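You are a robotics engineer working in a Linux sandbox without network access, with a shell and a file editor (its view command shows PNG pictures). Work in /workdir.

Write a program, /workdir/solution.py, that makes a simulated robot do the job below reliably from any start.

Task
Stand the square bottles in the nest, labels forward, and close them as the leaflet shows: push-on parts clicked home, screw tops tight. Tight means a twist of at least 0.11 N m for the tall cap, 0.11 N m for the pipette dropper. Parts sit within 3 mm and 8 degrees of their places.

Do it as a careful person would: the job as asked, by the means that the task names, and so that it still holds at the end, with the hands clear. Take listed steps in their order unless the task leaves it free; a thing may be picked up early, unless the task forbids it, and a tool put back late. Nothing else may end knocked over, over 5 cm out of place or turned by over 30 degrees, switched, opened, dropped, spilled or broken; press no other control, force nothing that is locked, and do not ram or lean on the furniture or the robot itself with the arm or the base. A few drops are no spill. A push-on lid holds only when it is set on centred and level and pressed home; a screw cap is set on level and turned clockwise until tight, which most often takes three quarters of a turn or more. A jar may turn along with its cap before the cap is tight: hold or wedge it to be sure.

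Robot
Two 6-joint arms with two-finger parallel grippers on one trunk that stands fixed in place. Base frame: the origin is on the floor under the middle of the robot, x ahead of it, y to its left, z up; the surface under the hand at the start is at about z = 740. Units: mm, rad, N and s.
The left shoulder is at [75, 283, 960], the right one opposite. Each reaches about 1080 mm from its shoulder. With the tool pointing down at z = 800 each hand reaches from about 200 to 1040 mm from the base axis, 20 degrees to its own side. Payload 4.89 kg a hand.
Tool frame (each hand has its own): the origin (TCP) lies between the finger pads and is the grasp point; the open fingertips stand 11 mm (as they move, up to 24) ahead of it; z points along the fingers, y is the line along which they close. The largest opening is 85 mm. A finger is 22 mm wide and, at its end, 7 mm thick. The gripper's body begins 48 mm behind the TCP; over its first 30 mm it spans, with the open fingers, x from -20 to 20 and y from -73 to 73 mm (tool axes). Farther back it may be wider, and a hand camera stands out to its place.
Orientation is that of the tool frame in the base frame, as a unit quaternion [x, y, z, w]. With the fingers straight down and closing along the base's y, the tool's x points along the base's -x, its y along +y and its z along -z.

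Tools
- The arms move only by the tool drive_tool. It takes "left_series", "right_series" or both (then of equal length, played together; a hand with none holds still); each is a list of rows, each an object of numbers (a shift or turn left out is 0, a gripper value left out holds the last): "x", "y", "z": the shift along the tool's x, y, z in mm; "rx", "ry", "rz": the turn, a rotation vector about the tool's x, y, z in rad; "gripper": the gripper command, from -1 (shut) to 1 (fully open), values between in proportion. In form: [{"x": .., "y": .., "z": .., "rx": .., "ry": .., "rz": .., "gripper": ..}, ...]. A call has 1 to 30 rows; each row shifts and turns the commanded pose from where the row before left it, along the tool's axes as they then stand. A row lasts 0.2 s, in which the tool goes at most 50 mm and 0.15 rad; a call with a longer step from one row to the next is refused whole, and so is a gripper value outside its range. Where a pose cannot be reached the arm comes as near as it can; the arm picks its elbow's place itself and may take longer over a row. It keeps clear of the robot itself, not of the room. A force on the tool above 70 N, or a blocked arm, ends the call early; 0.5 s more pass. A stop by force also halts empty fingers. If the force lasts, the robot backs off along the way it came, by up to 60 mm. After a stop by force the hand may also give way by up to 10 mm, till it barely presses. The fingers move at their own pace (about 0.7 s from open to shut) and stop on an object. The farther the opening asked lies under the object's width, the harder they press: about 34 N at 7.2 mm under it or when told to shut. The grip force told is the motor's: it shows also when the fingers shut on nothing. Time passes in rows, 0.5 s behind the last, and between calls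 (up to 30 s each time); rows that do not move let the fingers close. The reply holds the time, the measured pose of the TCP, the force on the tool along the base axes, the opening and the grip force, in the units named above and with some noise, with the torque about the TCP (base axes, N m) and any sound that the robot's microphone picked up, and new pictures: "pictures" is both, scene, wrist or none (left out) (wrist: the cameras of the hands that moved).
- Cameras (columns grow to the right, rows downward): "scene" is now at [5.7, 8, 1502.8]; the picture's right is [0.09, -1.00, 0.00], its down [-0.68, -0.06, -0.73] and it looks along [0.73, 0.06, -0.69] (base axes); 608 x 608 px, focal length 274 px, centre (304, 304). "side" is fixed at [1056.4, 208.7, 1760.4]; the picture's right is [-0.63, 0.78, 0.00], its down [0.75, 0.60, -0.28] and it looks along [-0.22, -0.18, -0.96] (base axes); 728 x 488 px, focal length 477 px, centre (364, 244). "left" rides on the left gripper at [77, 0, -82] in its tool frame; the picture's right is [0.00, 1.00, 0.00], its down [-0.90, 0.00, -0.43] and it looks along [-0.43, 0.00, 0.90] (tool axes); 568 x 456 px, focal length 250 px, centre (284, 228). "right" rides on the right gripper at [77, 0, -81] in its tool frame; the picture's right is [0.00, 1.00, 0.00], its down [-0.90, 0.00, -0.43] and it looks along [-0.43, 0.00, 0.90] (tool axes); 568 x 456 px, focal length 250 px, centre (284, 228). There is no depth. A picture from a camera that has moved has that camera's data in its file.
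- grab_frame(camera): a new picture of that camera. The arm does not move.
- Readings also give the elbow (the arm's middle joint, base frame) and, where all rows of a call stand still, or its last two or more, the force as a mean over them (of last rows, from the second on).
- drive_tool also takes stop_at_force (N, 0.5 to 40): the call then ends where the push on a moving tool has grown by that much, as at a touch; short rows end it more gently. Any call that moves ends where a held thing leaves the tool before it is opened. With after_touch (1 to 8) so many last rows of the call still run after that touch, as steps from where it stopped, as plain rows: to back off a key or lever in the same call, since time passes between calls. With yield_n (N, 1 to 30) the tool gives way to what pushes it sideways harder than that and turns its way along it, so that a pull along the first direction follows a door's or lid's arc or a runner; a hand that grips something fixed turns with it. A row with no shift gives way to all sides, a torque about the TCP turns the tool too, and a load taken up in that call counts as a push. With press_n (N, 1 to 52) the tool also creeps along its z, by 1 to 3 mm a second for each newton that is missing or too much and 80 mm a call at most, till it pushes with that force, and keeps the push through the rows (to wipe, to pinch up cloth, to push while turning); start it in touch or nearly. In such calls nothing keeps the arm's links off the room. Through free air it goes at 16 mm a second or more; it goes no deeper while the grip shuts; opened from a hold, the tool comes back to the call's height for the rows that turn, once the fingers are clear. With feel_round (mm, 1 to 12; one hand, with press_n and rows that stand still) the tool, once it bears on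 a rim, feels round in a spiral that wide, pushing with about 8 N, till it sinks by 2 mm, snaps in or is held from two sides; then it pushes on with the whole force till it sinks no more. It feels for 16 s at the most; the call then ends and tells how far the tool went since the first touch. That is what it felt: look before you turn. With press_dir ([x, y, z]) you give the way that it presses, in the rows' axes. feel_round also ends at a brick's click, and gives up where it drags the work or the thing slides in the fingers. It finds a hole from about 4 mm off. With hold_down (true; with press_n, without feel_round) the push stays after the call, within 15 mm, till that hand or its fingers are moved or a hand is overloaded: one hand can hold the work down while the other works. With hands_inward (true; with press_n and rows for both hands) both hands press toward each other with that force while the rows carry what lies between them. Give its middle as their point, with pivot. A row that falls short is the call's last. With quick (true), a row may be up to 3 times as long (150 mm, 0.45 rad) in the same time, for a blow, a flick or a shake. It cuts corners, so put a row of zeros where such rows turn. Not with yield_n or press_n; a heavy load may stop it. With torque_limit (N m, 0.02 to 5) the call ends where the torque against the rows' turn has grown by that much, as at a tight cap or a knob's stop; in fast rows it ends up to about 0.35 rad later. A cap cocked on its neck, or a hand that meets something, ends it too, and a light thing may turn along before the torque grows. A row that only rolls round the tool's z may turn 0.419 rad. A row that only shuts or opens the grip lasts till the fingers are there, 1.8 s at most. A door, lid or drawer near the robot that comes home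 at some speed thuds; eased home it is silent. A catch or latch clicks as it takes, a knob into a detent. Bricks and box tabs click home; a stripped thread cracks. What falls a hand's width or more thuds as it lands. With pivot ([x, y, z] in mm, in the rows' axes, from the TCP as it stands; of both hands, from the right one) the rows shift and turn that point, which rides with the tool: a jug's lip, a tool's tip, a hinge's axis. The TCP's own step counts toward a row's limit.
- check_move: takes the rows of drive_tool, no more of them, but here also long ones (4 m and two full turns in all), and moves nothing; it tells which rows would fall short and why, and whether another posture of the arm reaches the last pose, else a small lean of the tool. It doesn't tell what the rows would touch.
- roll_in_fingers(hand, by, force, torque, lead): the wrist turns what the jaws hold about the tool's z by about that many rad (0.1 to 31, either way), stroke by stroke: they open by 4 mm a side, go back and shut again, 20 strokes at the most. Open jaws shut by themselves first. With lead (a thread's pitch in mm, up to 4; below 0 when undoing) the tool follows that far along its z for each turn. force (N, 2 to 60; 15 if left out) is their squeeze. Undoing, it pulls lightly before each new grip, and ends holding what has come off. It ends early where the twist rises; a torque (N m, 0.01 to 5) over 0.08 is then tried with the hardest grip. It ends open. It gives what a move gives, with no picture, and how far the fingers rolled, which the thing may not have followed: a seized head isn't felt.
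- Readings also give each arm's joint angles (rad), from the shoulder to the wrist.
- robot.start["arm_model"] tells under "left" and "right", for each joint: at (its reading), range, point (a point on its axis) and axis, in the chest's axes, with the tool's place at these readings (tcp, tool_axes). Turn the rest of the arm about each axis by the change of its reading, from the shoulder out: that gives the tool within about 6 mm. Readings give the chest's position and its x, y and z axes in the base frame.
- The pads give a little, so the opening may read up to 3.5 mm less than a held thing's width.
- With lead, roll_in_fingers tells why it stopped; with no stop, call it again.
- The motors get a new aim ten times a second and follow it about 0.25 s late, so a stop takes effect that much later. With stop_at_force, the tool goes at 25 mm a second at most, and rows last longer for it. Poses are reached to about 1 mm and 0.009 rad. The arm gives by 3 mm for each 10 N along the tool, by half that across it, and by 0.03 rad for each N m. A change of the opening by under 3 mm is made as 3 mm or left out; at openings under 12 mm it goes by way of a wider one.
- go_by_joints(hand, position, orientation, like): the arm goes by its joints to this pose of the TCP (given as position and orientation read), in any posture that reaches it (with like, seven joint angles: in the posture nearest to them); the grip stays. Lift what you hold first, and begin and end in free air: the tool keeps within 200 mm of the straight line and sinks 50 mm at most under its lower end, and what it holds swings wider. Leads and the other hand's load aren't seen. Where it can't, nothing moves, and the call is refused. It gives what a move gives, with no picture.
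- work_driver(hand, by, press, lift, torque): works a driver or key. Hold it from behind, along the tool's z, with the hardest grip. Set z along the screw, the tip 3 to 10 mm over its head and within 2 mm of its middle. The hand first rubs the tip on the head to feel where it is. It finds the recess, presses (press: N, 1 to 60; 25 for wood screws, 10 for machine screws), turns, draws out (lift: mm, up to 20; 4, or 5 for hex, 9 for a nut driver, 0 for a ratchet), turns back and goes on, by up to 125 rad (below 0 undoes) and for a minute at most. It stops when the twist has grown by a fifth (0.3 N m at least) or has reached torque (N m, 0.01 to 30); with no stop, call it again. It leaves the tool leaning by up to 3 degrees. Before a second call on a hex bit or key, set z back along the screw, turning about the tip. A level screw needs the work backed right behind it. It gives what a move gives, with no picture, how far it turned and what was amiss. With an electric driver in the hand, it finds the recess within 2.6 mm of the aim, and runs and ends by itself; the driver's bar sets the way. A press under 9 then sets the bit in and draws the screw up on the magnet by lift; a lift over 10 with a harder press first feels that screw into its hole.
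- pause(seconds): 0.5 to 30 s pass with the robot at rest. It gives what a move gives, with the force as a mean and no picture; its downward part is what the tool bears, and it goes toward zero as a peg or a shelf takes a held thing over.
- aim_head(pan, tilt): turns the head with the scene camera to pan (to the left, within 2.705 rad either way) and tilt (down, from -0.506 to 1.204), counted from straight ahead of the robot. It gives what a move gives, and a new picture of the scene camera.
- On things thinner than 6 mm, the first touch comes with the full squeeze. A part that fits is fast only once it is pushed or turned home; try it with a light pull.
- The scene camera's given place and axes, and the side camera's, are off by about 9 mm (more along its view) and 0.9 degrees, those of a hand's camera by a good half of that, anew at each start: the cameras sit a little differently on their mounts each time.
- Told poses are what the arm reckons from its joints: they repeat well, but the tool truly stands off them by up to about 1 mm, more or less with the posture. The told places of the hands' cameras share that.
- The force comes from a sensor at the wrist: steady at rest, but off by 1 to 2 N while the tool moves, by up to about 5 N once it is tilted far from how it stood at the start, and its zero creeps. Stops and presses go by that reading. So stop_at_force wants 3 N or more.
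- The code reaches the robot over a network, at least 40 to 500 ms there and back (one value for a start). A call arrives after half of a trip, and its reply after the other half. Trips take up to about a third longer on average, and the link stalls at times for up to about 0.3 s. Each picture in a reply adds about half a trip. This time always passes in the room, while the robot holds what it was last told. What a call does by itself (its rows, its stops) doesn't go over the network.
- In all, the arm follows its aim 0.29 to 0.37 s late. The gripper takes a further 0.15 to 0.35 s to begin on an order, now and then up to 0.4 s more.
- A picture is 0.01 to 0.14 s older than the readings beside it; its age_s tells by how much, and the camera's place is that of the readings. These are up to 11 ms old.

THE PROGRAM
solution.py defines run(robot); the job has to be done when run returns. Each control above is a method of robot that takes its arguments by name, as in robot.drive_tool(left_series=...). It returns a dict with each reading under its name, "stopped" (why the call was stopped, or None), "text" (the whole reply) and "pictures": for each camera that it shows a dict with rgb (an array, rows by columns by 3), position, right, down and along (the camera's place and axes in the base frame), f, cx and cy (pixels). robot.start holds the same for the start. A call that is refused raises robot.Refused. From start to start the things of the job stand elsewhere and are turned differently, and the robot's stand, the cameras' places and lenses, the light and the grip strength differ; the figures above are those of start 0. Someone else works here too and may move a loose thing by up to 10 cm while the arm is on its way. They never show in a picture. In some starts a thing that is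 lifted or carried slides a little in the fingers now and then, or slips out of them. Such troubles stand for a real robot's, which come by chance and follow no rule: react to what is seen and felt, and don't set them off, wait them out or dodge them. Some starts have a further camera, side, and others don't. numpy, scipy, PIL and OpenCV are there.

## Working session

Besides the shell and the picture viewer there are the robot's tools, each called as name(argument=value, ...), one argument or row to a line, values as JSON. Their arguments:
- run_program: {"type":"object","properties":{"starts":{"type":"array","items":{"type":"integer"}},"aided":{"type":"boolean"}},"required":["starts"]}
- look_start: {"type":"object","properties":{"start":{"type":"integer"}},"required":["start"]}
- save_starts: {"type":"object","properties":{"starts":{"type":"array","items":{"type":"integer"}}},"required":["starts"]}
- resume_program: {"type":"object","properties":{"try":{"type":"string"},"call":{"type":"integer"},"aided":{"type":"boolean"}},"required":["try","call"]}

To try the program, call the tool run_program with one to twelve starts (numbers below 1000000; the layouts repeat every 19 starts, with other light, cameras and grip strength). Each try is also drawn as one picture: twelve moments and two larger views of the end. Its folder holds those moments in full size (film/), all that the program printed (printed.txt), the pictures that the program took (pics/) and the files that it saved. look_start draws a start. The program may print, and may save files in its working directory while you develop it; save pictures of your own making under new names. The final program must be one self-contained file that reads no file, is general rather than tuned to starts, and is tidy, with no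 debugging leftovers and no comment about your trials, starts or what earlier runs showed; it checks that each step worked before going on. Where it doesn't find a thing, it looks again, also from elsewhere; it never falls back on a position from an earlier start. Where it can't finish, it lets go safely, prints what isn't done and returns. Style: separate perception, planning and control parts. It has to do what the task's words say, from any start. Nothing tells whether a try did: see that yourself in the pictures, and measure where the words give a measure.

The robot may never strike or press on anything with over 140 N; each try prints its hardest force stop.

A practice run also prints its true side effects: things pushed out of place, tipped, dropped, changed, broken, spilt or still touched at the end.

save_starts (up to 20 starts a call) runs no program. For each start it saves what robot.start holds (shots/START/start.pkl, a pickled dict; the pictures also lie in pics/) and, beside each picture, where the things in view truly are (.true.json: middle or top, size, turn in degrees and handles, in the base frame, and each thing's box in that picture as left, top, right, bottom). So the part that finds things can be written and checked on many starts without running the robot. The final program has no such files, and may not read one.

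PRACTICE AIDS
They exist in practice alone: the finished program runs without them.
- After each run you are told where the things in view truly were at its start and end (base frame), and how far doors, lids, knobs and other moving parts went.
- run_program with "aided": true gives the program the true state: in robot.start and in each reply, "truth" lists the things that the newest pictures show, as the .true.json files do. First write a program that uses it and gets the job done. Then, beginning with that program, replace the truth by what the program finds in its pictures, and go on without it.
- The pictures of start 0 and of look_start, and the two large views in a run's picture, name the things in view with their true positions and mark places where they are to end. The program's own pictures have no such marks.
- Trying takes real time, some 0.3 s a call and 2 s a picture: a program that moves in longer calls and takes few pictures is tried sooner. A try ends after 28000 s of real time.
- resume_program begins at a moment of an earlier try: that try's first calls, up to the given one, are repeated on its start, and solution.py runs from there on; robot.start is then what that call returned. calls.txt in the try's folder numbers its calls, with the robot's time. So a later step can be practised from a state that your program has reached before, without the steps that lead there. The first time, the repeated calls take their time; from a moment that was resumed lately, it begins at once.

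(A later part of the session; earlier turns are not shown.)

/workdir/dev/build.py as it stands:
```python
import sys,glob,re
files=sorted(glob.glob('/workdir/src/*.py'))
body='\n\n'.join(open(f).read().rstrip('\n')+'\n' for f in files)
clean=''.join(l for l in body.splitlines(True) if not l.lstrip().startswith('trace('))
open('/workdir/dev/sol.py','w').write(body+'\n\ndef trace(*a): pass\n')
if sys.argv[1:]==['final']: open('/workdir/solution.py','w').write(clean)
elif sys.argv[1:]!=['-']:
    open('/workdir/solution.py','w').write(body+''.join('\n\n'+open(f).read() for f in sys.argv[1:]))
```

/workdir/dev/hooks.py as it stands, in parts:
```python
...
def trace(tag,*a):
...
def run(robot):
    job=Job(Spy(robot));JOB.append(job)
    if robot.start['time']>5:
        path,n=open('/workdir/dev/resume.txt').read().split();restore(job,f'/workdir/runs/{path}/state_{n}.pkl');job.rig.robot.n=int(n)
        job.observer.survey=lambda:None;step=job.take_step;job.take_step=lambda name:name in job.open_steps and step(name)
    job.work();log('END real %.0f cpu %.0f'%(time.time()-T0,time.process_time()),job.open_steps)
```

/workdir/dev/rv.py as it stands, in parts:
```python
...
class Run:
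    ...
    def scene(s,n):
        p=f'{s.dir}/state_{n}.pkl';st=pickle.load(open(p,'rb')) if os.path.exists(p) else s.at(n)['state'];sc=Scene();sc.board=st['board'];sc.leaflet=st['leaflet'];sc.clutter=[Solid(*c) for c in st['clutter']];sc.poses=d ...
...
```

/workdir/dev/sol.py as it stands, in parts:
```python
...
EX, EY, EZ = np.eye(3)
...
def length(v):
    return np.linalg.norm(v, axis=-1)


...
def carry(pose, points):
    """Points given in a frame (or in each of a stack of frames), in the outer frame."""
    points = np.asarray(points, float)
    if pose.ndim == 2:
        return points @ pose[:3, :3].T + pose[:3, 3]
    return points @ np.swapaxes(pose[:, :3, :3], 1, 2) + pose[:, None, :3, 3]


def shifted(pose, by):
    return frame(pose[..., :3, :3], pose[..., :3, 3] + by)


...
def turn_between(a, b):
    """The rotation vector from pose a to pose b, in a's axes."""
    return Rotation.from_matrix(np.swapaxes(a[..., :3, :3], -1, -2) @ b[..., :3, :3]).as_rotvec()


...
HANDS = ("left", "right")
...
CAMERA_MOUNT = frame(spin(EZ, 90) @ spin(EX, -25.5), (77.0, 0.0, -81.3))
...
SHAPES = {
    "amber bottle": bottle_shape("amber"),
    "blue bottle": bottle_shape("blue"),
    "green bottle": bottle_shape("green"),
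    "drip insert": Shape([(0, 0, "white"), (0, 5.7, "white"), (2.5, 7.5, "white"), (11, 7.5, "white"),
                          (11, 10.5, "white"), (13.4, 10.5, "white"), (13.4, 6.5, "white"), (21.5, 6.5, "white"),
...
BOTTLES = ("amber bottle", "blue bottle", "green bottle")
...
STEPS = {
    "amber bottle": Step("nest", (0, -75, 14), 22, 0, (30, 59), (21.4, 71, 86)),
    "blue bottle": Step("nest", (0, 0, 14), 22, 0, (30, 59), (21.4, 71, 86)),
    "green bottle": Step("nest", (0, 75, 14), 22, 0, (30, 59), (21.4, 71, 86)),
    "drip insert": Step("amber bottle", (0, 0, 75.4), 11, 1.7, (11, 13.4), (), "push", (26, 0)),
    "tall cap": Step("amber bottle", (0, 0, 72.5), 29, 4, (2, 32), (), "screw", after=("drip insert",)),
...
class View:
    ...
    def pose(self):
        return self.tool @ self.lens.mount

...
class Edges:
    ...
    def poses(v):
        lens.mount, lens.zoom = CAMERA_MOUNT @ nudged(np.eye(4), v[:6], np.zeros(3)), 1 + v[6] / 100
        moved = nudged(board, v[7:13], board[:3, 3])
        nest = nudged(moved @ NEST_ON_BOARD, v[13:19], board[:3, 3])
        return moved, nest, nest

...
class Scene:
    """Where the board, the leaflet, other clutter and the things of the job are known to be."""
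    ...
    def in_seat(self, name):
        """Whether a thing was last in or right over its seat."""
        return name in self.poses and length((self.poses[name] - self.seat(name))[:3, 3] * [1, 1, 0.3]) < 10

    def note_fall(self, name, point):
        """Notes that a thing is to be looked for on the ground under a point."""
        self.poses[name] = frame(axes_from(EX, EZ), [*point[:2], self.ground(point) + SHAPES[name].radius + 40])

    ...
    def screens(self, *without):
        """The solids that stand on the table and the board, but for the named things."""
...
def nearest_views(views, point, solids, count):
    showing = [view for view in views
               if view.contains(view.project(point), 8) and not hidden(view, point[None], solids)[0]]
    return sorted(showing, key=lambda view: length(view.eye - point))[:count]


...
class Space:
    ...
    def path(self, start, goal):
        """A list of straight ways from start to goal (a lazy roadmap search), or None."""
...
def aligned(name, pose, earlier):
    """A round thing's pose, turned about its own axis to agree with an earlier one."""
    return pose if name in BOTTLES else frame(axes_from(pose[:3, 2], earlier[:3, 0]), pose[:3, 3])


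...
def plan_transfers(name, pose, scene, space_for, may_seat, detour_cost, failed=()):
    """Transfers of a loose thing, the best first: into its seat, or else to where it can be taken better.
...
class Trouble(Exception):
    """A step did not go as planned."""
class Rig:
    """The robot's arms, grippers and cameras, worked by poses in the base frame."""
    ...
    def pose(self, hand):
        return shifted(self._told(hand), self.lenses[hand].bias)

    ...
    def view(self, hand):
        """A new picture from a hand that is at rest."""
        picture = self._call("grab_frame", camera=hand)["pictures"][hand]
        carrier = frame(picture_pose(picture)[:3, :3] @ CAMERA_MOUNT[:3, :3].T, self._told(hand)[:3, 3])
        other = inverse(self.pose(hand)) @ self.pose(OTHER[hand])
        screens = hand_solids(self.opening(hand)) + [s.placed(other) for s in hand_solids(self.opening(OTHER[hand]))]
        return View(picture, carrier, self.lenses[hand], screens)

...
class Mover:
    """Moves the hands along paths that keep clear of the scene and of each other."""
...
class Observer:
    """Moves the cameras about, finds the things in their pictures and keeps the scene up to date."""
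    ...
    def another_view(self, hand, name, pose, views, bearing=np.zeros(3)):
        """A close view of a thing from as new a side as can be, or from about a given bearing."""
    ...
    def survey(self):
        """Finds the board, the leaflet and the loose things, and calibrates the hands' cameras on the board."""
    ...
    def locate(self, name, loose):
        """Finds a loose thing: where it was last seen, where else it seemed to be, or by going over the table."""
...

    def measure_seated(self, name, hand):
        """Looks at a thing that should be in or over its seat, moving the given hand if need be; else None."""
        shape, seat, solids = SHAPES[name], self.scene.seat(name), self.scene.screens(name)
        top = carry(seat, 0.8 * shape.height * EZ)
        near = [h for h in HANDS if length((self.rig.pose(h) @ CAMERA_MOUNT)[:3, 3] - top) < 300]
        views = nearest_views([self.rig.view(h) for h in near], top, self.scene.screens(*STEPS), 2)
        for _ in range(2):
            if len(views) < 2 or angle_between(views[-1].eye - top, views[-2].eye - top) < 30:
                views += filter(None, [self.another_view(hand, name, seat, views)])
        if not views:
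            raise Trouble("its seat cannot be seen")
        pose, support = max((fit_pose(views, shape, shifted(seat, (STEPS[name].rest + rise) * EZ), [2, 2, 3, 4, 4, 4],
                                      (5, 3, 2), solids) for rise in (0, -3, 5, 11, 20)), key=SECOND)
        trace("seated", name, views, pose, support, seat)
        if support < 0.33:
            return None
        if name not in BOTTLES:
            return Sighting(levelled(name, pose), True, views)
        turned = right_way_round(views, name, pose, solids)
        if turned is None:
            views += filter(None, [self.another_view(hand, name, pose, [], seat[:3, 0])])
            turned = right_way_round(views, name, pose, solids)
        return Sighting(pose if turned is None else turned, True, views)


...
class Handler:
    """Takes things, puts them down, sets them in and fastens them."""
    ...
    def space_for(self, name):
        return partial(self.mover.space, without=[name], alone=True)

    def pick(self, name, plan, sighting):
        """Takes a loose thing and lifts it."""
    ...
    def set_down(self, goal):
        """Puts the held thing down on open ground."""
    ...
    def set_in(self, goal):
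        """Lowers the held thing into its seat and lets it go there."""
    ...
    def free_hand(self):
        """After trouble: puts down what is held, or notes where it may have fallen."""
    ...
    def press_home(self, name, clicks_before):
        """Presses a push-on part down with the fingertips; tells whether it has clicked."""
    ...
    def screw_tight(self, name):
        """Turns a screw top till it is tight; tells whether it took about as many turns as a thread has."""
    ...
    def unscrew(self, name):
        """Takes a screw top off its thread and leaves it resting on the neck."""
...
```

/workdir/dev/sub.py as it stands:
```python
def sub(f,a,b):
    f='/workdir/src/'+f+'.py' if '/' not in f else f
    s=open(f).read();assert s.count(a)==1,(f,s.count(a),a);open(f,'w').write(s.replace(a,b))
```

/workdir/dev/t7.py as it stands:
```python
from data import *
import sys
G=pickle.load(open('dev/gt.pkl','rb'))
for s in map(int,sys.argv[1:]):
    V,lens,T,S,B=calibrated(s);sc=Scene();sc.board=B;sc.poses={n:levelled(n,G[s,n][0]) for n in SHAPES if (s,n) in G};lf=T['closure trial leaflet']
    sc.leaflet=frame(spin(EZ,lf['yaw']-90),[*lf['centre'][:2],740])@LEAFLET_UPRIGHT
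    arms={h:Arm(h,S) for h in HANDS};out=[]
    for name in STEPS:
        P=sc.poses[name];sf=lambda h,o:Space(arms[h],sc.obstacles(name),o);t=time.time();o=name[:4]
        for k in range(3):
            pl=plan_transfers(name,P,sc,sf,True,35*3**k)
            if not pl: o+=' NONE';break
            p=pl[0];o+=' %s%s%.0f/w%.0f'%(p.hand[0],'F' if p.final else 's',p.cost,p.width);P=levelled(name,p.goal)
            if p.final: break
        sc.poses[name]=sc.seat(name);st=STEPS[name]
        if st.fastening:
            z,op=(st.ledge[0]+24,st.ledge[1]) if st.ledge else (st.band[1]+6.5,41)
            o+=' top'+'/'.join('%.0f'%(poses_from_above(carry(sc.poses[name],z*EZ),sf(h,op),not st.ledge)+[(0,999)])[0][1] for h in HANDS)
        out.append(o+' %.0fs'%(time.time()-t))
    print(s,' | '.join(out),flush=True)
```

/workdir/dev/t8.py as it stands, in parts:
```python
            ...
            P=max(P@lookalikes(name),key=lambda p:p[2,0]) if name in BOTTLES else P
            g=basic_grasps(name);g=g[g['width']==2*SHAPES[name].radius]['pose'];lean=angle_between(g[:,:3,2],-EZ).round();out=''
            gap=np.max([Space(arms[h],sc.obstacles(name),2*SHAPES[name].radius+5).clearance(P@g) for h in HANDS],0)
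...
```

```bash
cd /workdir; cp -r src src_bak3; cat > src/g_job.py <<'EOF'
# ======================================================================================================
# The job
# ======================================================================================================

class Job:
    """Takes the steps in their order, checks each and tries it again if need be."""

    ATTEMPTS = 11

    def __init__(self, robot):
        self.rig, self.scene = Rig(robot), Scene()
        self.mover = Mover(self.rig, self.scene)
        self.observer = Observer(self.mover)
        self.handler = Handler(self.observer)
        self.open_steps = dict.fromkeys(STEPS, "it was not begun")

    def work(self):
        try:
            self.observer.survey()
            for name in (*BOTTLES, *STEPS, *STEPS):
                step = STEPS[name]
                if name in self.open_steps and not self.open_steps.keys() & {step.base, *step.after}:
                    self.take_step(name)
        except Trouble as trouble:
            print(f"Gave up: {trouble}.")
        finally:
            self.clear_hands()
        for name, reason in self.open_steps.items():
            print(f"Not done: the {name}; {reason}.")
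        if not self.open_steps:
            print("All three bottles stand in the nest and are closed.")

    def take_step(self, name):
        """Moves a thing, by way of open ground if need be, till it is seen to sit right in its seat and is fast."""
        tried_grasps, detours, clicks = [], 0, self.rig.clicks
        for _ in range(self.ATTEMPTS):
            trace("begin", name)
            try:
                if self.scene.in_seat(name):
                    sighting = self.secure(name, clicks)
                    if sighting is None:
                        del self.open_steps[name]
                        return
                else:
                    sighting = self.observer.locate(name, self.open_steps)
                    if sighting is None:
                        self.open_steps[name] = "it was not found"
                        return
                self.open_steps[name] = "it does not sit right"
                plan = self.plan(name, sighting, detours, tried_grasps)
                trace("plan", name, plan)
                tried_grasps.append(sighting.pose @ plan.grasp)
                self.handler.pick(name, plan, sighting)
                clicks = self.rig.clicks
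                if plan.final:
                    self.handler.set_in(plan.goal)
                else:
                    self.handler.set_down(plan.goal)
                    detours += 1
            except Trouble as trouble:
                trace("trouble", trouble)
                self.open_steps[name] = str(trouble)
                self.handler.free_hand()

    def plan(self, name, sighting, detours, tried_grasps):
        """The best transfer of a thing; the hand goes into soft clutter only as far as it has to."""
        for daring in (0, 8, 16, 30):
            self.mover.daring = daring
            plans = plan_transfers(name, sighting.pose, self.scene, self.handler.space_for(name), sighting.oriented,
                                   35 * 3 ** detours, tried_grasps)
            if plans:
                return plans[0]
        raise Trouble("it is out of the fingers' reach")

    def secure(self, name, clicks_before):
        """Checks a thing in its seat and fastens it. Gives None if all is well, else how it is seen to sit."""
        step, handler = STEPS[name], self.handler
        self.mover.daring = 0
        amiss = self.check_seat(name, step.rest + 4)
        if amiss or not step.fastening:
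            return amiss
        fast = handler.press_home(name, clicks_before) if step.fastening == "push" else handler.screw_tight(name)
        if not fast:
            amiss = self.check_seat(name, 2.5)
            if amiss and step.fastening == "screw":
                handler.unscrew(name)
        if not amiss:
            self.scene.poses[name][2, 3] = self.scene.seat(name)[2, 3]
        return amiss

    def check_seat(self, name, height):
        """Looks at a thing in its seat. Gives None if it sits right and no higher than given, else how it sits."""
        sighting, seat, top = self.observer.measure_seated(name), self.scene.seat(name), SHAPES[name].height * EZ
        if sighting is None:
            self.scene.note_fall(name, seat[:3, 3])
            raise Trouble("it did not stay in its seat")
        off = carry(sighting.pose, top) - carry(seat, top)
        turn = np.degrees(length(turn_between(seat, aligned(name, sighting.pose, seat))))
        if length(off[:2]) > 4 or off[2] > height or turn > 8:
            self.scene.poses[name] = sighting.pose
            return sighting
        self.scene.poses[name] = shifted(seat, off * [1, 1, 0] + STEPS[name].rest * EZ)
        return None

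    def clear_hands(self):
        """Lets go of anything that is held and takes both hands away from the work."""
        if self.scene.board is None:
            return
        for action in (self.handler.free_hand, *(partial(self.mover.park, hand) for hand in HANDS)):
            try:
                action()
            except Trouble as trouble:
                print(f"The hands are not clear: {trouble}.")


def run(robot):
    Job(robot).work()
EOF
cat > /tmp/p.py <<'EOF'
import sys;sys.path.insert(0,'/workdir/dev')
from sub import sub
sub('c4_search','''        return name in self.poses and length((self.poses[name] - self.seat(name))[:3, 3] * [1, 1, 0.3]) < 10''',
'''        pose = self.poses.get(name, np.zeros((4, 4)))
        return pose[2, 2] > 0.8 and length((pose - self.seat(name))[:3, 3] * [1, 1, 0.3]) < 10''')
sub('c4_search','SHAPES[name].radius + 40]','SHAPES[name].radius]')
sub('f1_observer','''    def measure_seated(self, name, hand):
        """Looks at a thing that should be in or over its seat, moving the given hand if need be; else None."""''','''    def measure_seated(self, name):
        """Looks at a thing that should be in or over its seat; None if it is not there."""''')
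sub('f1_observer','''        near = [h for h in HANDS if length((self.rig.pose(h) @ CAMERA_MOUNT)[:3, 3] - top) < 300]
        views = nearest_views([self.rig.view(h) for h in near], top, self.scene.screens(*STEPS), 2)
        for _ in range(2):
            if len(views) < 2''','''        hands = sorted(HANDS, key=lambda hand: -length(self.rig.pose(hand)[:3, 3] - top))
        near = [hand for hand in hands if length((self.rig.pose(hand) @ CAMERA_MOUNT)[:3, 3] - top) < 300]
        views = nearest_views([self.rig.view(hand) for hand in near], top, self.scene.screens(*STEPS), 2)
        for hand in (hands[0], *hands):
            if len(views) < 2''')
sub('f1_observer','''self.another_view(hand, name, pose, [], seat[:3, 0])''','''self.another_view(hands[0], name, pose, [], seat[:3, 0])''')
sub('/workdir/dev/hooks.py',''';step=job.take_step;job.take_step=lambda name:name in job.open_steps and step(name)''','')
EOF
python3 /tmp/p.py; python3 dev/build.py dev/hooks.py; export OMP_NUM_THREADS=1; (python3 dev/t7.py 0 1 3 5 > /tmp/a.txt 2>&1 & python3 dev/t7.py 6 9 10 13 14 > /tmp/b.txt 2>&1; wait); cat /tmp/a.txt /tmp/b.txt
```

```text
0 ambe rF-3/w37 0s | blue rF-2/w37 0s | gree lF-0/w37 0s | drip rs126/w21 rF25/w21 top2/-3 2s | tall ls64/w29 rF1/w29 top3/-0 4s | pour ls103/w25 rF4/w25 top-0/-0 3s | dust ls83/w15 rF31/w15 top5/5 4s | pipe lF38/w29 top1/1 5s
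1 ambe rs114/w37 rF12/w37 1s | blue rs50/w37 rF-2/w37 1s | gree rF2/w37 0s | drip rs43/w21 rF24/w21 top-3/-4 5s | tall lF9/w29 top-0/-1 2s | pour lF21/w25 top-1/-2 2s | dust ls59/w15 rF29/w15 top4/4 3s | pipe lF43/w29 top-1/-0 2s
3 ambe rF-3/w37 0s | blue rF1/w37 0s | gree lF-1/w37 0s | drip rs74/w21 rF35/w21 top-2/-3 3s | tall lF-4/w29 top1/0 1s | pour ls93/w25 rF11/w25 top-1/0 3s | dust rs73/w19 rF38/w15 top5/6 4s | pipe lF37/w29 top0/999 2s
5 ambe rF9/w37 0s | blue rF10/w37 0s | gree lF-1/w37 0s | drip rs47/w21 rF35/w21 top-3/-4 5s | tall lF-4/w29 top-1/-1 1s | pour lF18/w25 top-2/-1 2s | dust rs103/w19 rF34/w15 top4/4 4s | pipe lF16/w29 top-1/0 1s
6 ambe rF-6/w37 0s | blue rF-5/w37 0s | gree rF-0/w37 0s | drip rs41/w21 rF28/w21 top-1/-4 4s | tall lF-1/w29 top1/-1 1s | pour rs39/w25 rF6/w25 top-0/-1 5s | dust lF78/w15 top5/4 2s | pipe ls66/w29 rF11/w29 top0/0 6s
9 ambe rF-4/w37 0s | blue rs47/w37 rF-5/w37 1s | gree rF-3/w37 0s | drip rs57/w21 rF22/w21 top-1/-4 4s | tall lF1/w29 top1/-1 1s | pour rs197/w60 rF1/w25 top-0/-1 3s | dust rs65/w19 rF33/w15 top5/4 3s | pipe lF18/w29 top0/0 1s
10 ambe rF-6/w37 0s | blue rF2/w37 0s | gree lF0/w37 1s | drip ls45/w21 rF35/w21 top-3/-4 4s | tall lF-4/w29 top-1/-1 1s | pour rF19/w25 top-2/-1 2s | dust ls54/w15 rF34/w15 top4/4 4s | pipe ls58/w29 rF9/w29 top-1/0 4s
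13 ambe rF-6/w37 0s | blue rs122/w37 rs115/w37 rF-3/w37 2s | gree rF4/w37 0s | drip ls56/w21 rF28/w21 top-2/-3 4s | tall lF-3/w29 top1/0 1s | pour ls70/w60 rF12/w25 top-1/0 5s | dust lF51/w15 top5/6 3s | pipe lF42/w29 top0/999 2s
14 ambe rs52/w37 rF-5/w37 1s | blue rF-0/w37 0s | gree lF3/w37 0s | drip rs88/w26 rF29/w21 top999/-2 1s | tall lF6/w29 top999/0 1s | pour ls267/w60 ls142/w25 rF6/w25 top999/-0 4s | dust ls89/w15 rF47/w15 top999/6 3s | pipe lF50/w29 top2/5 2s
```

```bash
cd /workdir; cat > /tmp/p.py <<'EOF'
import sys;sys.path.insert(0,'/workdir/dev')
from sub import sub
sub('g_job','''        self.mover.daring = 0
        amiss''','''        amiss''')
sub('g_job','''            trace("begin", name)
''','''            trace("begin", name)
            self.mover.daring = 0
''')
EOF
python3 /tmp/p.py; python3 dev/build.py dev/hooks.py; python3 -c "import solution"
```

```text
(no output)
```

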